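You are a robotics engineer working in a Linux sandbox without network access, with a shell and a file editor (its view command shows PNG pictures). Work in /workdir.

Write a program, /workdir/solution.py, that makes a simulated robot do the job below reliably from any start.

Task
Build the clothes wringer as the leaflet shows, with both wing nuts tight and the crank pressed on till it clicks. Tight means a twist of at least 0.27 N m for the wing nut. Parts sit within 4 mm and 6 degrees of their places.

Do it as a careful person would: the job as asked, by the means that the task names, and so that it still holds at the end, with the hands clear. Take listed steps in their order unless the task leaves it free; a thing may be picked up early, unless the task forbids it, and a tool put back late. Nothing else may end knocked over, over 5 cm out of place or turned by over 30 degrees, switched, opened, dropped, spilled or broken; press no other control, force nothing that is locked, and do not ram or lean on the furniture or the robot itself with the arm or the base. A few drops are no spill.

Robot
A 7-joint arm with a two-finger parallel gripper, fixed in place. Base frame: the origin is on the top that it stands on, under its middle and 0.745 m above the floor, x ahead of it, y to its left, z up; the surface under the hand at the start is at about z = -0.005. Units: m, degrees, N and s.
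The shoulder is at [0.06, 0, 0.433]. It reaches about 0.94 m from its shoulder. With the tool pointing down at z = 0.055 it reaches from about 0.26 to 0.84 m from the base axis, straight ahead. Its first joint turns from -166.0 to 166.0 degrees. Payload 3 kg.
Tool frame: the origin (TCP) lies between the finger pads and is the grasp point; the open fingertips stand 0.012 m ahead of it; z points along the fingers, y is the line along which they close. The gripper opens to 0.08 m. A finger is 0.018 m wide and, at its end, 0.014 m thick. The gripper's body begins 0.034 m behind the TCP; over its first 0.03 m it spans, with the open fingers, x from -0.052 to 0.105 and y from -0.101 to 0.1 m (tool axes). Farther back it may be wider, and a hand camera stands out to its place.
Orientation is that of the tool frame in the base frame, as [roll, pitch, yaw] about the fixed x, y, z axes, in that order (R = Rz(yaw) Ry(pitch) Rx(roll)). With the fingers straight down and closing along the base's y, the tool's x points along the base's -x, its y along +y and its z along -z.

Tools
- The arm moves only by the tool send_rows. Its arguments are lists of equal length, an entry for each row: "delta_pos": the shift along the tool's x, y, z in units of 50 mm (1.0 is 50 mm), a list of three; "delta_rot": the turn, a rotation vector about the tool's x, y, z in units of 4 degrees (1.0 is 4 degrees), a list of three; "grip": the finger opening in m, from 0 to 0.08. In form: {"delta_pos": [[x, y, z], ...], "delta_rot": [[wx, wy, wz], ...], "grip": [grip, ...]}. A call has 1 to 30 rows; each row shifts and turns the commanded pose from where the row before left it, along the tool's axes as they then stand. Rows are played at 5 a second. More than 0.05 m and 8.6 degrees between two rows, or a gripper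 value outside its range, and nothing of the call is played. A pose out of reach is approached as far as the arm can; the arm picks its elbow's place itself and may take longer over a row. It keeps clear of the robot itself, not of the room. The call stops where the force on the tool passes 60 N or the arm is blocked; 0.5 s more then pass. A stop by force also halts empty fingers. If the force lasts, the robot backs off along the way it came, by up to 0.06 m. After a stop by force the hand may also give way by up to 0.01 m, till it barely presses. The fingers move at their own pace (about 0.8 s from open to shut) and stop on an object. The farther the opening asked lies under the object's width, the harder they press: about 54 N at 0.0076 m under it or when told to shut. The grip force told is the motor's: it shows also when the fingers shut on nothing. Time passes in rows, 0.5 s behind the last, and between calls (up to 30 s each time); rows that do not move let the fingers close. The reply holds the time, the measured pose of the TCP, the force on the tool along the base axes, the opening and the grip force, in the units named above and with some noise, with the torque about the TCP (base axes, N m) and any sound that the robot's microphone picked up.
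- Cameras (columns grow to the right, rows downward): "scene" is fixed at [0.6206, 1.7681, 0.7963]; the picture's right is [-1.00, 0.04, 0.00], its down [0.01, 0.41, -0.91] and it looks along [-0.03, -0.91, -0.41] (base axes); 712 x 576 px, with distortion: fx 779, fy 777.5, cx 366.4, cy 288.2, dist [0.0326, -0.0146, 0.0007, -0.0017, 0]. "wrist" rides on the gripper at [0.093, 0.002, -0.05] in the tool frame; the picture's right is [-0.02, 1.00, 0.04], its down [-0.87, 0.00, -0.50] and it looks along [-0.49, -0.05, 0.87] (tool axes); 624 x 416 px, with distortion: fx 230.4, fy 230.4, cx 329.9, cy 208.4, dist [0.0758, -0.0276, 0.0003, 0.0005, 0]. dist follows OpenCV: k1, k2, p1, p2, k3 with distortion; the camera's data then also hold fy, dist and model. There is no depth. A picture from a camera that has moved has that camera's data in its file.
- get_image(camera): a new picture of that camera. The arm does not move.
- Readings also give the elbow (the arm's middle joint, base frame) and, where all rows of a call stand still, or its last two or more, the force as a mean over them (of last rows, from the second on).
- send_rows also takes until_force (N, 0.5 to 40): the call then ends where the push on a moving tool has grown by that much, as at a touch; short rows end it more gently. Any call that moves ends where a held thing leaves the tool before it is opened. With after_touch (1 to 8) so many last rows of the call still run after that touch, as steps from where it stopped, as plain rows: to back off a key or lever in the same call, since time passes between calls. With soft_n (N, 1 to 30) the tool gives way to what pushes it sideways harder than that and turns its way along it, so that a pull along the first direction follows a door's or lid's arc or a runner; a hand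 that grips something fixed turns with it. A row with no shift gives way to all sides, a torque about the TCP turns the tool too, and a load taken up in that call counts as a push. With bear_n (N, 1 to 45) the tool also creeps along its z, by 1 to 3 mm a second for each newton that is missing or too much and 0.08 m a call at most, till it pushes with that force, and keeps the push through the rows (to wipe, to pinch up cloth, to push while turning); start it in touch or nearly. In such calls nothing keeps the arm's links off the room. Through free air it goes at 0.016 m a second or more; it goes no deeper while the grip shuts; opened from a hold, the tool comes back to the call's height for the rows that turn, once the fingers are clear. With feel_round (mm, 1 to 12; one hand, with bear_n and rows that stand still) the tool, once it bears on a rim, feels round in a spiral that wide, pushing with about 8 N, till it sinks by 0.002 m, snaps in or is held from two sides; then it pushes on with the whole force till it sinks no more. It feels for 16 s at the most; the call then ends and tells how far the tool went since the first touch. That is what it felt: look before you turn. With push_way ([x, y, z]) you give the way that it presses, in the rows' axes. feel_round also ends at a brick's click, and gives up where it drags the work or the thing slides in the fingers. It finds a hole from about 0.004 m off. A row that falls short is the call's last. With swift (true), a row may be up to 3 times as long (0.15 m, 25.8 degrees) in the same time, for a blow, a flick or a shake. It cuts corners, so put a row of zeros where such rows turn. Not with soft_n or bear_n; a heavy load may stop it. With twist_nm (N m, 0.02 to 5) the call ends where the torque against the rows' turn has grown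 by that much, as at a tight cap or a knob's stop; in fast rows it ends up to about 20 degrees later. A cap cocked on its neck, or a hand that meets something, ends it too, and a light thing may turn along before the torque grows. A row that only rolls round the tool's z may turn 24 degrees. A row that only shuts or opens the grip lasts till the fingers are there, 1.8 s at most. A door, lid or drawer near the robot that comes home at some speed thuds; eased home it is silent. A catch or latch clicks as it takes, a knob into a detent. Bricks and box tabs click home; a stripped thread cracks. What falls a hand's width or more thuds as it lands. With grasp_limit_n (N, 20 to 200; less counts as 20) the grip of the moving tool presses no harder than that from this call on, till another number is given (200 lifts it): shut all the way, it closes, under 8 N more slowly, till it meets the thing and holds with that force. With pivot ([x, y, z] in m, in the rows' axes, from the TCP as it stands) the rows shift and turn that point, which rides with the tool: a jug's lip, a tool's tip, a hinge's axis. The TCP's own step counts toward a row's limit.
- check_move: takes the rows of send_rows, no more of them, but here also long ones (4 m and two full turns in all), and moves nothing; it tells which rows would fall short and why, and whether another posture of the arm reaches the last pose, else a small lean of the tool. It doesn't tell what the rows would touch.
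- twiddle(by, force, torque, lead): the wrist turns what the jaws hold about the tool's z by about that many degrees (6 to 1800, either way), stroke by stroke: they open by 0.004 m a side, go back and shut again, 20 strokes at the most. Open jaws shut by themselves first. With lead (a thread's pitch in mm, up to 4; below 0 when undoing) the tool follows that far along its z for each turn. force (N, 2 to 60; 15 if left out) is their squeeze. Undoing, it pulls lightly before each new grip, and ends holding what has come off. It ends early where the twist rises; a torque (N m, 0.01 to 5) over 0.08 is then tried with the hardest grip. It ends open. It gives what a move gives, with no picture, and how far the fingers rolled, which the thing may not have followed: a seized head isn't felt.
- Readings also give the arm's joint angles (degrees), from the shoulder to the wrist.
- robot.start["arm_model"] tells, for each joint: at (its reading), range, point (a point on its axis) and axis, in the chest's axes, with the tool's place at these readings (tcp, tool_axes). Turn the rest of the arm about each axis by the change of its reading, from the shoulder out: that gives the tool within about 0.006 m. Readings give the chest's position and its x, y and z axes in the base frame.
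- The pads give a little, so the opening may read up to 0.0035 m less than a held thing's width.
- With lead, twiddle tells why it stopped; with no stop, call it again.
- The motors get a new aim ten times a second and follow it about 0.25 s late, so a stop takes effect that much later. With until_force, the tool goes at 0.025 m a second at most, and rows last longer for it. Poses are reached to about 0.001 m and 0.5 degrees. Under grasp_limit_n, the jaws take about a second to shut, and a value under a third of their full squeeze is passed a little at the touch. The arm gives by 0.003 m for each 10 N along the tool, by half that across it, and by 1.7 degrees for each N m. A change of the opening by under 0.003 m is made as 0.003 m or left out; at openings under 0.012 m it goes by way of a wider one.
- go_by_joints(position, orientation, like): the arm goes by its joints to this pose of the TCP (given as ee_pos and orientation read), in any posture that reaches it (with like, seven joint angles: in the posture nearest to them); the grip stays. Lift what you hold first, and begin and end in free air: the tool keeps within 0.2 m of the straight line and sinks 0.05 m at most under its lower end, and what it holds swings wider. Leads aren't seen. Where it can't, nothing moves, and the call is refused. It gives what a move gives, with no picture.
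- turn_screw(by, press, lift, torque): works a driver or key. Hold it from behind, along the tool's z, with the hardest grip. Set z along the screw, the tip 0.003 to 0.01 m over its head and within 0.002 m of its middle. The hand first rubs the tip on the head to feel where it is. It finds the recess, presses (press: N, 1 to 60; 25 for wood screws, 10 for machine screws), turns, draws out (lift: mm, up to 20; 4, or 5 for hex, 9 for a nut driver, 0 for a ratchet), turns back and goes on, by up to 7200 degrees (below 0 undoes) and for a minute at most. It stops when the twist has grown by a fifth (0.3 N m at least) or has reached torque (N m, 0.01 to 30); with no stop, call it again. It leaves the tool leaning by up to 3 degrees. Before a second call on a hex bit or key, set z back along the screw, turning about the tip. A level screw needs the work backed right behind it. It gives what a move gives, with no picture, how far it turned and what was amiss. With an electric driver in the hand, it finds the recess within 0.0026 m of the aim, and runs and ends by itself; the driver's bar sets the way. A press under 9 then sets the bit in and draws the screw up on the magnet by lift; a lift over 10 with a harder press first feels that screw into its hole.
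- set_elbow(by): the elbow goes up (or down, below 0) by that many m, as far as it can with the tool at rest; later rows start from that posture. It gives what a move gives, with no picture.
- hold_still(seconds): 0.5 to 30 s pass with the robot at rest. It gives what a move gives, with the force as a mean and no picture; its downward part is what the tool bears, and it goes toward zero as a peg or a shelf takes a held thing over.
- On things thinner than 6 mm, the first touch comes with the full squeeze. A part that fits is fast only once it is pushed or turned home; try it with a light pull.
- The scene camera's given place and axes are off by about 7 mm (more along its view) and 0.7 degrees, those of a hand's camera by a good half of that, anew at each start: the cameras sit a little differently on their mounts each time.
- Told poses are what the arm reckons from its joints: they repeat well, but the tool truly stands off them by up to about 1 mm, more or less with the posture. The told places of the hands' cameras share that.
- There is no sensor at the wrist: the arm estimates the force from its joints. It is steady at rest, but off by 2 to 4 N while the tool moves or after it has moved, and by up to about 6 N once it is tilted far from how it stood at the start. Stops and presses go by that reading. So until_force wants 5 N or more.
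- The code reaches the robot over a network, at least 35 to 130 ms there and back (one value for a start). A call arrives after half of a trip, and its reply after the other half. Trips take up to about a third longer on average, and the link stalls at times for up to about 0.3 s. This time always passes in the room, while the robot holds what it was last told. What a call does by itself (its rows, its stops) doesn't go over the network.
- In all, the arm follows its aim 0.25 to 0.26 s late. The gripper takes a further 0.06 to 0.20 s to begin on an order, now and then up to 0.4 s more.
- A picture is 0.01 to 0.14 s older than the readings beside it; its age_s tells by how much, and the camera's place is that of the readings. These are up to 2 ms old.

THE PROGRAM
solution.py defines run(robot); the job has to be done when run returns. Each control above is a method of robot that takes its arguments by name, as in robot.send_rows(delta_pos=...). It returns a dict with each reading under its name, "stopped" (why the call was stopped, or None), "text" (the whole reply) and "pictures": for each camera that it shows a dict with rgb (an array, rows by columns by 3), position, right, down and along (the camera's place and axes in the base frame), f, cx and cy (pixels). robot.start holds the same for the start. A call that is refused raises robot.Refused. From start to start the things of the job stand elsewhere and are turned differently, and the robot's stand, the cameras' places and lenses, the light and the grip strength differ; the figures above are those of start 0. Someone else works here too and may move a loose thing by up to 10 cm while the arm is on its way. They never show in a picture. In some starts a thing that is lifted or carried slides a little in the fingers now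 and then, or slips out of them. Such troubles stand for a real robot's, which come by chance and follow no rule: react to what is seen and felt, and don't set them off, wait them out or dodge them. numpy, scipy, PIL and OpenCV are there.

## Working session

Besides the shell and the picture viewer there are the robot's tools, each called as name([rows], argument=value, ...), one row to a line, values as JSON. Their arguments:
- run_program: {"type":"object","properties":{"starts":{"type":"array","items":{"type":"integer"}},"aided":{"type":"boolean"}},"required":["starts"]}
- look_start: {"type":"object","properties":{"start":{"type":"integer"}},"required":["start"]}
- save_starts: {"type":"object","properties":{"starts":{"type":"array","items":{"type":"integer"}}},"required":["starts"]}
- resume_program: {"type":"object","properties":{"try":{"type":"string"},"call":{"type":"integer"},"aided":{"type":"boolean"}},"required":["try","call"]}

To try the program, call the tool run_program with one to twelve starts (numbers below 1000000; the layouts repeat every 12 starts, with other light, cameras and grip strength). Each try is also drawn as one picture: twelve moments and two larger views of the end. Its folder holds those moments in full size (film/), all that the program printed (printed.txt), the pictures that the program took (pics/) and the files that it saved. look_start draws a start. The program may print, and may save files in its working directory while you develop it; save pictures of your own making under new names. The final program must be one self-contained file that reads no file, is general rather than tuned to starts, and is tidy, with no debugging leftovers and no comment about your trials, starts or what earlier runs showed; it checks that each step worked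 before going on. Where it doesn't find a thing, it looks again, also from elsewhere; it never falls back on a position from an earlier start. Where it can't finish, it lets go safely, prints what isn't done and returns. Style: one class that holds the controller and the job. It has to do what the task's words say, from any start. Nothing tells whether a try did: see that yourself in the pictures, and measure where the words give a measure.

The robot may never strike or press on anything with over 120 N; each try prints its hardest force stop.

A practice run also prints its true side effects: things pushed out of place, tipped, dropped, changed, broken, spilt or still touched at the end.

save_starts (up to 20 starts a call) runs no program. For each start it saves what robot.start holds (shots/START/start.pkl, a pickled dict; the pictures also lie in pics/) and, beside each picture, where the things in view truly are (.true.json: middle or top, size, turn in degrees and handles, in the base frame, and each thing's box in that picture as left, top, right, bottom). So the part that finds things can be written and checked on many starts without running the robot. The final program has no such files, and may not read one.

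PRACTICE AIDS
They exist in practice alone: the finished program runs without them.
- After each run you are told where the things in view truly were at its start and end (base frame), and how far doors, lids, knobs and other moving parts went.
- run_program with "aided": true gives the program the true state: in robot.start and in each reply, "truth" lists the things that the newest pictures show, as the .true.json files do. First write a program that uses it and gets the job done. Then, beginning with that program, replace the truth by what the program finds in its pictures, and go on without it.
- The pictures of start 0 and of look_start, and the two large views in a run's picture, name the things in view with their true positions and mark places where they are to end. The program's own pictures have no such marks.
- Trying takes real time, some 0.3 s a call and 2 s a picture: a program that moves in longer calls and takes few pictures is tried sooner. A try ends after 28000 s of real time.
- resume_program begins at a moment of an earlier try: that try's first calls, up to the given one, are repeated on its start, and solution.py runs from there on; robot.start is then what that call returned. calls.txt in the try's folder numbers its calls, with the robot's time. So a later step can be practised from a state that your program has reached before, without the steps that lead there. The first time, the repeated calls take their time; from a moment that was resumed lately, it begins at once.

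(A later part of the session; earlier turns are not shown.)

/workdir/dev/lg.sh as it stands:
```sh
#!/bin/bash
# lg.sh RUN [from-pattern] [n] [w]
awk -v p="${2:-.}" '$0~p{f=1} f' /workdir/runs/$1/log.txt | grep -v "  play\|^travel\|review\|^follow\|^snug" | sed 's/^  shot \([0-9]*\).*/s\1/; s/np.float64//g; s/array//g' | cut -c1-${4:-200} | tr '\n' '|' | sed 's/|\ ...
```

```bash
cd /workdir && cat src/h_act.py
```

```text
    # ------------------------------------------------------------ taking and setting down

    def inspect(self, plan):
        """Looks at a part from close by on the way to its grasp; tells whether the plan still holds."""
        part, s = plan.part, plan.part.kind.solid
        at = plan.T @ plan.grasp.G
        top = apply(part.T, s.corners)[:, 2].max()
        hover = backed(at, top - at[2, 3] + 32 * MM)
        upright = pose(swing(at[:3, 2], -EZ)[:3, :3] @ at[:3, :3], np.r_[at[:2, 3], top + 55 * MM])
        first = [raised(T, up * MM) @ at_mm(-back, 0, 0) for up in (0, 30, 70, 110) for back in (60, 30)
                 for T in (upright, raised(hover, 20 * MM))]
        self.grip = min(plan.opening, 0.08)
        first = next((T for T in first if self.strain(T) < 9 and self.room(T) >= FREE_AIR), raised(hover, 0.05))
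        views = [self.picture() for T in (first, hover) if self.travel(T)]
        arrived = norm((self.tool - hover)[:3, 3]) < 6 * MM and turn_between(self.tool, hover) < 3
        self.review(views, part)
        seen = views and self.confirm(part, plan.T, views)
        if not (arrived and seen):
            self.shunned.append(at)
            return False
        still = norm((part.T - plan.T)[:3, 3]) < 6 * MM and turn_between(part.T, plan.T) < 10
        plan.T = part.T
        at, things = plan.T @ plan.grasp.G, self.obstacles(part)
        return (still and not any(other.T is None and other.near is not None for other in self.parts)
                and min(gap(piece, thing, MM) for piece in self.hand(at, self.grip) for thing in things) > -MM)

    def onto_batten(self, part):
        """How far aside to grasp a washer that overhangs its batten, so that the first pad pushes it on and not off."""
        points = apply(self.site, self.rests[0].points) - part.T[:3, 3]
        under, across = points[np.linalg.norm(points, axis=1) < 0.03], self.site[:3, 0]
        perched = len(under) and part.T[2, 3] > self.floors[2] - 2 * MM and abs(part.T[2, 2]) > 0.9
        if part.kind.name != "washer" or not perched:
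            return np.eye(4)
        return shift(across * np.clip(under.mean(0) @ across, -2.5 * MM, 2.5 * MM))

    def take(self, plan):
        """Grasps a part from over it and lifts it; tells whether it is in the hand."""
        part, grasp, start = plan.part, plan.grasp, self.tool
        part.confirmed = False
        at, gentle = self.onto_batten(part) @ plan.T @ grasp.G, part.kind.name in ("pan", "washer") or not grasp.firm
        self.steer(backed(at, self.tool[2, 3] - at[2, 3] - 12 * MM), step=0.008, rest=0)
        for height in (14, 3) if outward(at).any() else (3,):
            self.feel(backed(at, height * MM), 9)
        left = self.feel(at, 9)
        if left < 2.5 * MM:
            if grasp.grounded:
                self.steer(raised(at, -7 * MM), step=MM / 2, until_force=5)
            self.set_grip(0, grasp_limit_n=30 if gentle else 200)
            slip = inverse(self.tool) @ plan.T @ grasp.G
            log("took", part.kind.name, "width", round(grasp.width / MM, 1), self.opening / MM, slip[:3, 3] / MM, self.reply["grip_force"])  # DEV
            pinched = not grasp.firm and self.opening > min(6 * MM, *part.kind.solid.half)
            if pinched or abs(self.opening - grasp.width) < 4.5 * MM:
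                self.held, self.width, self.askew, part.felt = part, self.opening, False, False
                self.hold = pose(rotation(rotvec(slip) * EY), slip[:3, 3] * [1, 0, 1]) @ inverse(grasp.H)
                self.steer(raised(self.tool, 0.015 if outward(at).any() else 0.025), step=0.008, rest=0)
                self.draw_in(plan.goal.T)
                return self.held is not None
            part.felt, part.kind.rests = self.opening > MM, part.kind.falls
            self.set_grip(plan.opening)
        log("TAKE FAILED")  # DEV
        self.shunned.append(at)
        self.steer(start, step=0.01)
        self.examine(part)
        return False

    def draw_in(self, goal):
        """Starts a part that was taken far out on its way low over the table, where it can't tumble out of reach."""
        def far_and_free(T):
            return self.held and norm(T[:2, 3]) > 0.74 and self.strain(T) < np.inf and self.room(T) >= FREE_AIR

        way = unit((goal - self.aim)[:3, 3] * [1, 1, 0])
        low = list(takewhile(far_and_free, (shift((way * k + EZ) * 0.015) @ self.aim for k in range(10))))
        if len(low) > 3:
            log("draw in", len(low))  # DEV
            self.move(low[0], low[-1], step=0.02)

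    def check_hold(self):
        """Looks at the part in the hand; tells whether it still sits as it did. A spring is too slight to be judged so.

        That it has slid down must fit the picture clearly better than that it hasn't, and a slide aside better again.
        """
        kind, s = self.held.kind, self.held.kind.solid
        if kind.name == "spring" or not self.in_plain_view(self.tool):
            return True
        view = self.picture()
        view.free = ~view.blind
        others, was = self.hand(view.tool, self.opening)[1:] + self.scenery(self.held), view.tool @ self.hold
        axes, to_beat, found = swing(view.tool[:3, 2], -backward(view.tool)) @ view.tool, 0.2, was
        pitches = np.arange(-9, 10) * (1.5 if kind.large else 5)
        scores = []  # DEV
        for down, aside, slide in ((0, 0, 0.1), (8, 1, 2), (6, 9, 2))[:2 + (kind.name == "guide")]:
            shifts = np.array([axes[:3, :3] @ [x, 0, z] for x in range(-aside, aside + 1) for z in range(down + 1)])
            starts = [view.tool @ about(3 * MM * EZ, turn(EY, a)) @ self.hold for a in (pitches if down else [0])]
            rough = sorted((best_shift(s, T, [view], shifts * MM, 2, others, 100) for T in starts), key=lambda f: -f[0])
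            slack = (axes, (0.1, 0.1, slide, 0.3, 4 * slide, 0.3))
            fits = [refine(s, T, [view], (4, 3, 2, 1.3, 0.9, 0.6), others, slack)
                    for T in [was] + [T for _, T in rough[:4]]]
            score, T = max(((support(s, T, [view], others), T) for T in fits), key=lambda f: f[0])
            scores.append(score)  # DEV
            if score > to_beat:
                to_beat, found = score + 0.11, unspun(kind, T, was)
        slid = np.linalg.norm(apply(found, s.corners) - apply(was, s.corners), axis=1).max()
        log("hold", kind.name, round(slid / MM, 1), (inverse(view.tool) @ found - self.hold)[:3, 3] / MM, np.degrees(rotvec(inverse(view.tool) @ found @ inverse(self.hold))), np.round(scores, 2).tolist(), true_error(self, kind, was), true_error(self, kind, found))  # DEV
        show(self, [view], kind, found)  # DEV
        if slid < max(1.5 * MM, 0.025 * s.radius):
            return True
        log("SLID")  # DEV
        self.hold = inverse(view.tool) @ found
        return False

    def in_plain_view(self, T):
        """Whether the camera would see the held part with the tool at T."""
        points = apply(T @ self.hold, self.held.kind.solid.points)
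        return unblocked(Record(T=T @ self.mount), points, self.scenery(self.held)).mean() > 0.8

    def bite(self, goal):
        """How far past the rim of its guides a part has to sink to be surely in them; a tilted one binds early."""
        if goal.tilt:
            return MM / np.tan(np.radians(goal.tilt))
        return 3 * MM if goal.seat.kind.name == "spring" else 6 * MM

    def lower(self, end, out):
        """Moves the tool against a direction to a pose, or till the held part is stopped; gives the way left."""
        for force in (7, 9):
            arrived = not self.held or self.steer(end, step=0.003, until_force=force)
            if arrived or (self.tool - end)[:3, 3] @ out < 3 * MM:
                break
        return (self.tool - end)[:3, 3] @ out

    def insert(self, goal, out):
        """Lowers the held part into its guides, trying to the sides if it meets their rim; tells whether it is in."""
        kind, depth, beyond = self.held.kind, goal.seat.entry - goal.drop, MM * (goal.drop == 0)
        rings = ((0, 1), (1.2, 6), (2.4, 10))[:2 + goal.seat.missed]
        asides = [swing(EZ, out)[:3, :3] @ turn(EZ, a)[:3, 0] * radius * MM for radius, count in rings
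                  for a in np.arange(count) * 360 / count]
        end = goal.T @ inverse(self.hold)
        self.steer(shift(out * (depth + 7 * MM)) @ end)
        for aside in asides:
            self.steer(shift(out * (depth + 3 * MM) + aside) @ end)
            left = self.lower(shift(aside - out * beyond) @ end, out) - beyond
            if self.askew:
                return False
            log("left", round(left / MM, 1), "of", round(depth / MM, 1), aside @ self.frame[:3, :3] / MM, true_error(self, kind, self.tool @ self.hold))  # DEV
            inside = left < max(2.5 * MM, depth - self.bite(goal))
            steady = not (kind.large or not inside and not aside.any()) or self.check_hold()
            if inside and (steady or self.misfit(kind, self.tool @ self.hold, goal.T) < 5 * MM):
                return True
            self.steer(shift(out * (depth + (3 if steady else 14) * MM - left)) @ self.tool)
            if not steady:
                return False
        goal.seat.missed = True
        return False

    def misfit(self, kind, T, goal):
        """How far a part at pose T is, at its worst point, from lying as it would at the goal."""
        corners = kind.solid.corners
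        return min(np.linalg.norm(apply(unspun(kind, P, goal), corners) - apply(goal, corners), axis=1).max()
                   for P in lookalikes(kind, T))

    def carry(self, goal):
        """Takes the held part to a tool pose; a small one goes round the front of the frame rather than across it."""
        x, y, _ = apply(inverse(self.frame), np.linspace(self.tool[:3, 3], goal[:3, 3])).T
        across = np.mean((np.abs(x) < 0.14) & (y > -0.085) & (y < 0.06)) * np.hypot(np.ptp(x), np.ptp(y))
        for along in np.clip(x[[0, -1]], -0.18, 0.18) if across > 0.12 and not self.held.kind.large else ():
            stops = (pose(goal[:3, :3], np.r_[apply(self.frame, [along, -0.14, 0])[:2], z]) for z in HEIGHTS[2:])
            stop = next((T for T in stops if self.strain(T) < 9 and self.room(T) >= FREE_AIR), None)
            if stop is None or not self.travel(stop):
                break
        return not self.askew and self.travel(goal)

    def last_stop(self, goal, poised):
        """Where the hold is checked before a part goes down. The shelf comes in low from the front, since the gap
        behind its pins would swallow it."""
        if goal.seat and self.held.kind.name == "shelf":
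            return shift(-0.05 * self.frame[:3, 1]) @ poised
        return poised if self.in_plain_view(poised) else self.way_out(poised)

    def deliver(self, goal, firm):
        """Brings the held part to the goal or, failing that, to a free place; gives the goal that it has reached."""
        part, kind = self.held, self.held.kind
        for attempt in range(7):
            out = goal.T[:3, 2] if goal.seat and kind.name == "crank" else EZ
            over, hold = 14 * MM + (goal.seat.entry - goal.drop if goal.seat else 0), self.hold
            poised = shift(out * over) @ goal.T @ inverse(hold)
            stop = self.last_stop(goal, poised)
            arrived = stop is not None and not self.askew and self.carry(stop) and not self.askew
            steady = arrived and (not firm or self.check_hold())
            if steady and stop is not poised:
                arrived = steady = self.feel(poised, 10) < 3 * MM and not self.askew
            if steady:
                if not goal.seat:
                    self.lower(raised(goal.T, -MM) @ inverse(hold), EZ)
                if (not goal.seat or self.insert(goal, out)) and not self.askew:
                    return goal
            if goal.seat and not arrived and self.reply["stopped"] and not self.askew:
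                goal.seat.missed = True
                self.follow_frame()
            if not self.held or self.askew and not goal.seat:
                break
            slid = hold is not self.hold
            if not slid and not self.askew:
                self.shunned.append(goal.T @ inverse(hold))
            again = attempt < 4 and not self.askew and (not arrived or slid and not (goal.seat and kind.name == "bar"))
            goals = again and (self.seat_goals(goal.seat) if goal.seat else self.berth_goals(kind, goal.rest, 0))
            plan = goals and self.plan(part, goals, self.obstacles(part)) or self.plan_aside(part)
            log("REPLAN", arrived, slid, plan and bool(plan.goal.seat))  # DEV
            if not plan:
                break
            goal = plan.goal
        if self.held:
            self.set_down([] if goal.seat else [goal.T])
        return None

    def set_down(self, places=()):
        """Sets the held part down by touch, at one of the poses or else where it was taken from."""
        part = self.held
        for T in [raised(P @ inverse(self.hold), up) for P in [*places, part.T] for up in (0.04, 0.08)]:
            if not self.held or self.travel(T):
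                break
        self.lower(raised(self.tool, self.floors[0] - self.tool[2, 3]), EZ)
        if self.held:
            self.let_go()
            self.lose_fallen(part)

    def let_go(self, tilted=False):
        """Opens the fingers a little and draws them off; a tilted part gets a tap on its high edge, lest it wedge."""
        self.held.T, self.held = self.tool @ self.hold, None
        self.set_grip(self.opening + LET_GO + MM)
        here, downhill = self.tool, -9 * np.sign(self.tool[2, 1])
        for y, z in ((0, -10), (downhill, -10), (downhill, 0), (downhill, -10)) if tilted else ():
            self.feel(here @ at_mm(0, y, z), 8)
        away = self.way_out(self.aim)
        self.steer(self.aim @ at_mm(0, 0, -35) if away is None else away, step=0.006)

    def press_on(self, seat):
        """Pushes the held crank along its shaft until it clicks, then draws the rollers back to the middle."""
        def short():
            return (self.tool @ self.hold - seat.T)[:3, 3] @ out

        def clicked():
            return "snap" in self.heard or "click" in self.heard

        out, pushes = seat.T[:3, 2], []
        while self.held and len(pushes) < 30 and short() > -8 * MM and not (pushes and pushes[-1] - min(pushes) > 14):
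            last, stride = clicked(), out * max(MM, short() / 2)
            self.play([shift(-stride * k / 4) @ self.aim for k in (1, 2, 3, 4, 4, 4)])
            pushes.append(self.reply["ft_force"] @ out)
            log("press", last, short() / MM, pushes[-1])  # DEV
            if last:
                break
        for _ in range(2):
            self.steer(shift(-out * short()) @ self.tool, step=MM)
        return clicked()

    def see_seated(self, part, seat, views):
        """The support and pose of a part that was let go on its way into a seat."""
        kind, s, others = part.kind, part.kind.solid, self.scenery(part)
        goal = min(lookalikes(kind, seat.T), key=lambda T: turn_between(T, part.T))
        if kind.name in ("nut", "crank"):
            starts = [goal @ turn(EZ, a) for a in range(0, 180 if kind.name == "nut" else 360, 6)]
            shifts = np.arange(-9, 9, 0.5)[:, None] * MM * goal[:3, 2]
        else:
            starts = [goal, pose(part.T[:3, :3], goal[:3, 3])]
            shifts = np.arange(-MM, seat.entry + 3 * MM, MM / 2)[:, None] * EZ
        rough = sorted((best_shift(s, T, views, shifts, 1, others, 100) for T in starts), key=lambda f: -f[0])
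        fits = [refine(s, T, views, (2, 1.3, 0.9, 0.6), others, (goal, (0.5, 0.5, 1, 1, 1, 3)))
                for T in [goal] + [T for _, T in rough[:2]]]
        scores = [support(s, T, views, others) for T in fits]
        best = 0 if scores[0] > 0.85 * max(scores) and len(starts) == 2 else int(np.argmax(scores))
        log("seen", kind.name, len(views), np.round(scores, 2).tolist(), (fits[best] - goal)[:3, 3] @ self.frame[:3, :3] / MM, round(turn_between(unspun(kind, fits[best], goal), goal), 1), "merit", round(self.merit(kind, fits[best], views, others), 2), "seat", true_error(self, kind, goal))  # DEV
        show(self, views, kind, fits[best])  # DEV
        return scores[best], fits[best]

    def check_seat(self, part, seat):
        """Looks whether a part sits in its seat, and notes where it is. The shelf's lines are easily mimicked."""
        views, margin = [self.picture()], 0.2 * (part.kind.name == "shelf")
        if self.pushed_frame(views) is not None:
            self.follow_frame()
        for least, more in ((0.33, 2), (SEEN, 0)):
            score, T = self.see_seated(part, seat, views)
            off = norm(apply(T, part.kind.solid.middle * EZ) - apply(seat.T, part.kind.solid.middle * EZ))
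            if score > least + margin and off < 3.7 * MM and abs(T[:3, 2] @ seat.T[:3, 2]) > np.cos(np.radians(6)):
                part.T, part.seat = T if part.kind.name in ("nut", "crank") else seat.T, seat
                return True
            if more:
                views += self.look_round(seat.T[:3, 3], 60, more)
        log("NOT SEATED")  # DEV
        part.T = T
        if score < 0.3 + margin:
            self.lose(part)
        return False

    def fell_home(self, part, seat):
        """Whether a part that was lost at a seat has dropped into it rather than beside it."""
        lost_there = part.T is None and part.near is not None and norm(part.near[:2] - seat.T[:2, 3]) < 0.045
        if not lost_there or part.kind.name == "crank":
            return False
        self.hunt()
        if part.T is not None:
            return False
        part.T = seat.T
        return self.check_seat(part, seat)

    def drag(self, part):
        """Draws a part that can't be grasped where it lies to a better place; tells whether that could be tried."""
        plan = self.plan_drag(part)
        log("DRAG", part.kind.name, plan and plan[1] / MM)  # DEV
        if not plan:
            return False
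        on, way = plan
        self.set_grip(0)
        if not self.travel(raised(on, 0.012)):
            return False
        self.shunned.append(on)
        self.steer(raised(on, min(-5 * MM, self.floors[1] + 20 * MM - on[2, 3])), step=MM, until_force=6)
        pressed = raised(self.aim, -6 * MM)
        self.play([pressed] * 3)
        self.play(self.between(pressed, shift(way) @ pressed, 0.004, 3), until_force=25)
        self.steer(raised(self.tool, 0.03), step=0.008)
        self.lose_fallen(part)
        return True

    def carry_out(self, plan):
        """Makes a planned move; tells whether it has filled a seat."""
        log("plan", plan.part.kind.name, describe(self, plan))  # DEV
        goal = self.inspect(plan) and self.take(plan) and self.deliver(plan.goal, plan.grasp.firm)
        if not goal:
            return False
        fast = not (goal.seat and plan.part.kind.name == "crank") or self.press_on(goal.seat)
        if self.held is None:
            return False
        self.let_go(bool(goal.seat and goal.tilt))
        if not goal.seat:
            plan.part.T = goal.rest
            if not plan.grasp.firm:
                self.shunned.append(goal.T @ plan.grasp.H)
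            if plan.goal.seat and plan.goal.seat.missed:
                self.follow_frame()
        return bool(goal.seat) and fast and self.check_seat(plan.part, goal.seat)

    # ------------------------------------------------------------ the wing nuts

    def snug(self):
        """Turns on in small steps to learn whether a nut has come home, and tightens it if so.

        The torque readings are coarse, so the last few are averaged and their mean on the free thread is taken off.
        """
        twists = []
        for _ in range(40):
            self.play([self.aim @ turn(EZ, 1.5)] * 3)
            twists.append(self.reply["moment"][2] - np.mean(self.idle_twists))
            log("snug", round((np.degrees(rotvec(inverse(self.tool) @ self.aim)[2])) / 1.7, 2), round(twists[-1], 2), self.joints[6], self.opening)  # DEV
            if len(twists) > 1 and min(twists[-2:]) > 1.5 * TIGHT or sum(twists[-4:]) / 4 > TIGHT:
                return True
            if len(twists) > 9 and np.mean(twists[-6:]) < TIGHT / 5:
                break
        return False

    def tighten(self, part):
        """Runs a wing nut down its stud in half turns until it is tight; tells whether it is."""
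        seat, pitch = part.seat, 1.5 * self.scale * MM
        home = self.frame[2, 3] + (POST_TOP + BAR_THICK + 3) * self.scale * MM
        wide, hub = 46 * self.scale * MM, part.kind.grasps[0].G
        upright = pose(swing(part.T[:3, 2], EZ)[:3, :3] @ part.T[:3, :3], np.r_[seat.T[:2, 3], max(part.T[2, 3], home)])
        at = min((T @ hub for T in lookalikes(part.kind, upright)), key=lambda T: abs(self.posture(T).roll + 45))
        self.grip = wide
        if not (self.travel(raised(at, 0.03)) and self.steer(raised(at, 0.01)) and self.steer(at, until_force=12)):
            return False
        tight, sweep = False, 90 - self.posture(at).roll
        for _ in range(22):
            self.set_grip(0, grasp_limit_n=200)
            left = at[2, 3] - hub[2, 3] - home
            count, sink = int(np.ceil(sweep / (15 if left > 2 * pitch else 6))), min(pitch * sweep / 360, left)
            shares = np.arange(1, count + 1) / count
            turned = self.play([raised(self.aim, -sink * u) @ turn(EZ, sweep * u) for u in shares], twist_nm=0.45)
            log("stroke", _, turned, round((self.tool[2, 3] - hub[2, 3] - home) / MM, 1), 0, self.reply["moment"], self.reply["ft_force"], self.joints[6], self.opening)  # DEV
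            if turned and (left > 2 * pitch or self.reply["moment"][2] < np.mean(self.idle_twists) + 0.3):
                self.idle_twists.append(self.reply["moment"][2])
            else:
                tight = self.snug()
            self.aim = self.tool
            self.set_grip(wide)
            if tight:
                break
            here = pose(swing(self.tool[:3, 2], -EZ)[:3, :3] @ self.tool[:3, :3], at[:3, 3] - EZ * sink)
            back = 180 * (self.posture(here).roll > 30)
            at = here @ turn(EZ, -back)
            self.play([here @ turn(EZ, -back * k / 8) for k in range(9)])
            self.steer(at)
            sweep = 90 - self.posture(at).roll
        self.steer(raised(self.tool, 0.035), step=0.008)
        views = [self.picture()]
        if self.pushed_frame(views) is not None:
            self.follow_frame()
        part.T = self.see_seated(part, seat, views)[1]
        log("TIGHT", tight, (part.T[2, 3] - home) / MM)  # DEV
        return tight and part.T[2, 3] < home + 2 * MM and "crack" not in self.heard

    # ------------------------------------------------------------ the job

    def make_way(self, seat):
        """Moves aside the loose parts that filling a seat would hem in."""
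        for part in self.parts:
            if part.kind is not seat.kind and not part.seat and part.T is not None:
                things = self.obstacles(part)
                if (gap((part.kind.solid, part.T), self.stand, 0.1) < 0.1
                        and not self.within_reach(part.kind, part.T, things + [(seat.kind.solid, seat.T)])
                        and (plan := self.plan_aside(part))):
                    self.carry_out(plan)

    def fit(self, seat):
        """Does one step of the leaflet; tells whether it worked."""
        self.make_way(seat)
        stuck = 0
        for _ in range(32):
            self.hunt(seat.kind)
            plan, self.heard = self.plan_step(seat), ""
            if not plan:
                for part in self.loose(seat.kind):
                    if not part.confirmed:
                        self.examine(part)
                plan = self.plan_next(seat)
            if plan and (self.carry_out(plan) or plan.part.kind is seat.kind and self.fell_home(plan.part, seat)):
                return seat.kind.name != "nut" or self.tighten(plan.part) or self.tighten(plan.part)
            if not plan:
                log("NO PLAN", seat.kind.name)  # DEV
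                stuck += 1
                if stuck > 5:
                    break
                for part in self.loose(seat.kind):
                    if not self.drag(part):
                        self.lose(part)
        return False

    def survey(self):
        """Finds the frame and the parts of the kit; tells whether the frame was found."""
        views = next(filter(None, map(self.find_frame, range(6))), None)
        if views:
            self.steps = self.seats()
            self.parts = [Record(kind=kind, T=None, seat=None, near=None, felt=False, confirmed=False, sought=False)
                          for kind in self.kinds.values() for _ in range(kind.count)]
            for kind in self.kinds.values():
                self.search(kind, views)
        return bool(views)

    def withdraw(self):
        """Lets go of what is held and takes the hand clear of the work."""
        if self.held:
            self.set_down()
        if self.site is not None:
            self.travel(self.stance(220, -100, 320, 250))

    def build(self):
        """Does the leaflet's steps in their order, as far as they work."""
        if self.survey():
            for seat in self.steps:
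                seat.done = self.fit(seat)
                if not seat.done:
                    break

    def report(self):
        """Prints how far the job has come."""
        left = [seat.kind.name for seat in self.steps if not seat.done]
        if not self.steps:
            print("Not done: the wringer's frame wasn't found, so nothing is fitted.")
        elif left:
            print("Not done: still to be fitted are", ", ".join(left))
        else:
            print("The wringer is built: both wing nuts are tight and the crank has clicked on.")
```

```bash
cd /workdir && bash dev/lg.sh 061_start338 "CHECK 9 " 22 260; echo; echo =====323; bash dev/lg.sh 061_start323 "CHECK 17 " 40 220
```

```text
== CHECK 9 call 232 real 940 cpu 95 sim 459.6
plan bar moves 2 cost 18.8 at [-427.9  -37.5   -3.8] up [-0.  -0.2  1. ] l24 h91 > l28 h210 drop 0 w40 G[ 31.3 -11.9  23.9] PINCH|s58|s59
inspect bar 0.37 (0.24, 0.44, 0.02) moved [0.3 0.  0.5] 0.9 TRUE[94.8 13.7  6.2] tilt 0
LOST bar|s60|s61|s62|s63
SEEK bar 4 [((0.83), ([-526.5,  -51.9,  -10.2]))]|s64|s65|s66
EXAMINE bar 3
inspect bar 0.81 (0.63, 0.79, 0.08) moved [0.  0.1 0.1] 0.4 TRUE[-0.2 -0.5 -0.1] tilt 0
NO PLAN bar
DRAG bar None
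LOST bar|s67|s68|s69|s70
SEEK bar 4 [((0.65), ([-526.3,  -51.9,  -10.1]))]|s71|s72|s73
EXAMINE bar 3
inspect bar 0.8 (0.62, 0.8, 0.07) moved [-0.  -0.1 -0.1] 0.4 TRUE[-0.2 -0.3 -0.2] tilt 0
NO PLAN bar
DRAG bar None
LOST bar|s74|s75|s76|s77
SEEK bar 4 [((0.51), ([-526.5,  -51.9,  -10.2]))]|s78|s79|s80|s81|s82|s83|s84|s85|s86|s87|s88|s89|s90
SEEK bar 13 [((0.62), ([622.5,  -7.4,   3.1])), ((0.52), ([-527.3,  -51.7,  -11.4]))]
plan bar moves 1 cost 7.1 at [622.5  -7.4   3.1] up [0.  0.5 0.9] l36 h276 > l24 h180 drop 0 w16 G[ 2.6  0.  28.2] |s91|s92
inspect bar 0.28 (0.1, 0.83, 0.57) moved [-2.3  5.2 -1.3] 20.3 TRUE[1143.6   44.     7. ] tilt 0
LOST bar|s93|s94|s95|s96
SEEK bar 4 []|s97|s98|s99|s100|s101|s102|s103|s104|s105|s106|s107|s108|s109

=====323
== CHECK 17 call 741 real 2491 cpu 159 sim 1415.1
plan crank moves 3 cost 29.1 at [ 161.4 -252.8   -0.4] up [-0.1  1.   0.3] l6 h282 > l15 h95 drop 0 w17 G[36.6  7.7 51.5] |s151|s152
inspect crank 0.73 (0.33, 0.91, 0.25) moved [-0.6  1.3  0.3] 2.9 TRUE[ 0.9  0.2 -0.3] tilt 75
took crank width 16.5 15.3 [-0.  -0.5  0.5] 47.4|s153
hold crank 0.8 [0.1 0.  0.3] [ 0.3  0.8 -0.1] [0.41, 0.43] TRUE[0.3 1.5 0. ] tilt 90 TRUE[0.3 1.6 0.2] tilt 90
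plan crank moves 2 cost 18.4 at [256.6  -9.6   9. ] up [0. 1. 0.] l48 h275 > l43 h99 drop 0 w17 G[36.6  6.4 56.5] |s154|s155
inspect crank 0.81 (0.57, 0.9, 0.26) moved [0.3 0.7 2.8] 2.8 TRUE[0.5 0.9 1.2] tilt 90
took crank width 16.5 15.3 [-0.4  0.2  0.1] 46.5|s156
hold crank 0.5 [-0.5 -0.1 -0.1] [ 0.1 -0.2 -0.2] [0.47, 0.53] TRUE[-0.2 -1.1 -0.8] tilt 12 TRUE[-0.3 -1.  -0.5] tilt 12
plan crank moves 1 cost 9.4 at [ 300.4 -116.6    1.5] up [-0.2  0.   1. ] l12 h185 > l66 h0 drop 0 w19 G[-1.2  0.  14.6] |s157|s158
inspect crank 0.8 (0.6, 0.85, 0.06) moved [-1.5 -2.3  0.3] 0.9 TRUE[ 1.   0.4 -0.1] tilt 12
took crank width 19.2 19.0 [ 0.2  0.5 -0.2] 47.0
DROPPED crank 0.0 0.019|s159|s160|s161|s162
SEEK crank 4 [((0.36), ([ 236.3, -125.5,    1.6]))]|s163|s164|s165|s166|s167|s168|s169|s170|s171|s172|s173|s174
SEEK crank 12 []
NO PLAN crank|s175|s176|s177|s178|s179|s180|s181|s182|s183|s184|s185|s186|s187
SEEK crank 13 [((0.35), ([ 243.4, -130.7,    1.7]))]
plan crank moves 1 cost 9.0 at [ 243.4 -130.7    1.7] up [-0.2 -0.   1. ] l12 h51 > l66 h0 drop 0 w19 G[-1.2  0.  14.6] |s188|s189
inspect crank 0.45 (0.17, 0.79, 0.3) moved [ 2.3 -6.6 -0. ] 15.7 TRUE[-0.2  1.1  1.8] tilt 90
plan crank moves 1 cost 9.0 at [ 237.7 -126.6    1.7] up [-0.2  0.   1. ] l12 h35 > l66 h0 drop 0 w19 G[-1.2  0.  14.6] |s190|s191
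inspect crank 0.48 (0.3, 0.88, 0.18) moved [ 0.1  0.9 -0. ] 2.4 TRUE[-0.3  1.1  1.8] tilt 90
took crank width 19.2 15.6 [-0.   0.2 -0.7] 47.3|s192
hold crank 0.0 [-0.  0. -0.] [ 0. -0. -0.] [0.04, 0.17] TRUE[ 2.3  3.5 -0.1] tilt 12 TRUE[ 2.3  3.5 -0.1] tilt 12
left 17.1 of 18.8 [0. 0. 0.] TRUE[2.7 3.6 0.3] tilt 12|s193
hold crank 0.0 [ 0.  0. -0.] [ 0. -0.  0.] [0.04, 0.13] TRUE[ 2.8  4.  -0. ] tilt 12 TRUE[ 2.8  4.  -0. ] tilt 12
left 16.5 of 18.8 [-0.  -0.7  1. ] TRUE[2.2 3.3 0.1] tilt 12
left 16.8 of 18.8 [ 0.  -1.2 -0.1] TRUE[3.2 3.3 0.1] tilt 12
left 16.6 of 18.8 [ 0.  -0.5 -1.1] TRUE[ 2.9  2.6 -0.3] tilt 12
left 16.9 of 18.8 [ 0.   0.7 -1. ] TRUE[3.1 3.2 0. ] tilt 12
left 16.5 of 18.8 [-0.   1.2  0.1] TRUE[2.5 3.  0. ] tilt 12
left 16.5 of 18.8 [-0.   0.5  1.1] TRUE[ 3.3  2.5 -0.1] tilt 12
REPLAN True False False|s194
hold crank 0.0 [ 0.  0. -0.] [-0.  0. -0.] [0.06, 0.13] TRUE[-1.3  2.3  1.9] tilt 90 TRUE[-1.3  2.3  1.9] tilt 90|s195|s196|s197
whole [0.5 0.5] 0.7
plan crank moves 1 cost 10.3 at [ 266.7 -140.1    1.5] up [-0.2  0.   1. ] l40 h245 > l38 h180 drop 0 w19 G[-4.7  0.  15.6] |s198|s199
inspect crank 0.56 (0.26, 0.93, 0.33) moved [ 3.1 -1.6 -1.7] 3.9 TRUE[-3.3  1.4 -0.1] tilt 90
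took crank width 19.2 15.7 [-0.9 -0.2 -0.2] 46.7|s200
hold crank 0.0 [ 0.  0. -0.] [-0. -0. -0.] [0.09, 0.16] TRUE[0.6 2.4 2.1] tilt 12 TRUE[0.6 2.4 2.1] tilt 12
left 14.4 of 18.8 [0. 0. 0.] TRUE[0.4 1.7 0.8] tilt 12|s201
hold crank 0.0 [ 0.  0. -0.] [ 0. -0.  0.] [0.1, 0.15] TRUE[0.2 1.4 1.4] tilt 12 TRUE[0.2 1.4 1.4] tilt 12
```

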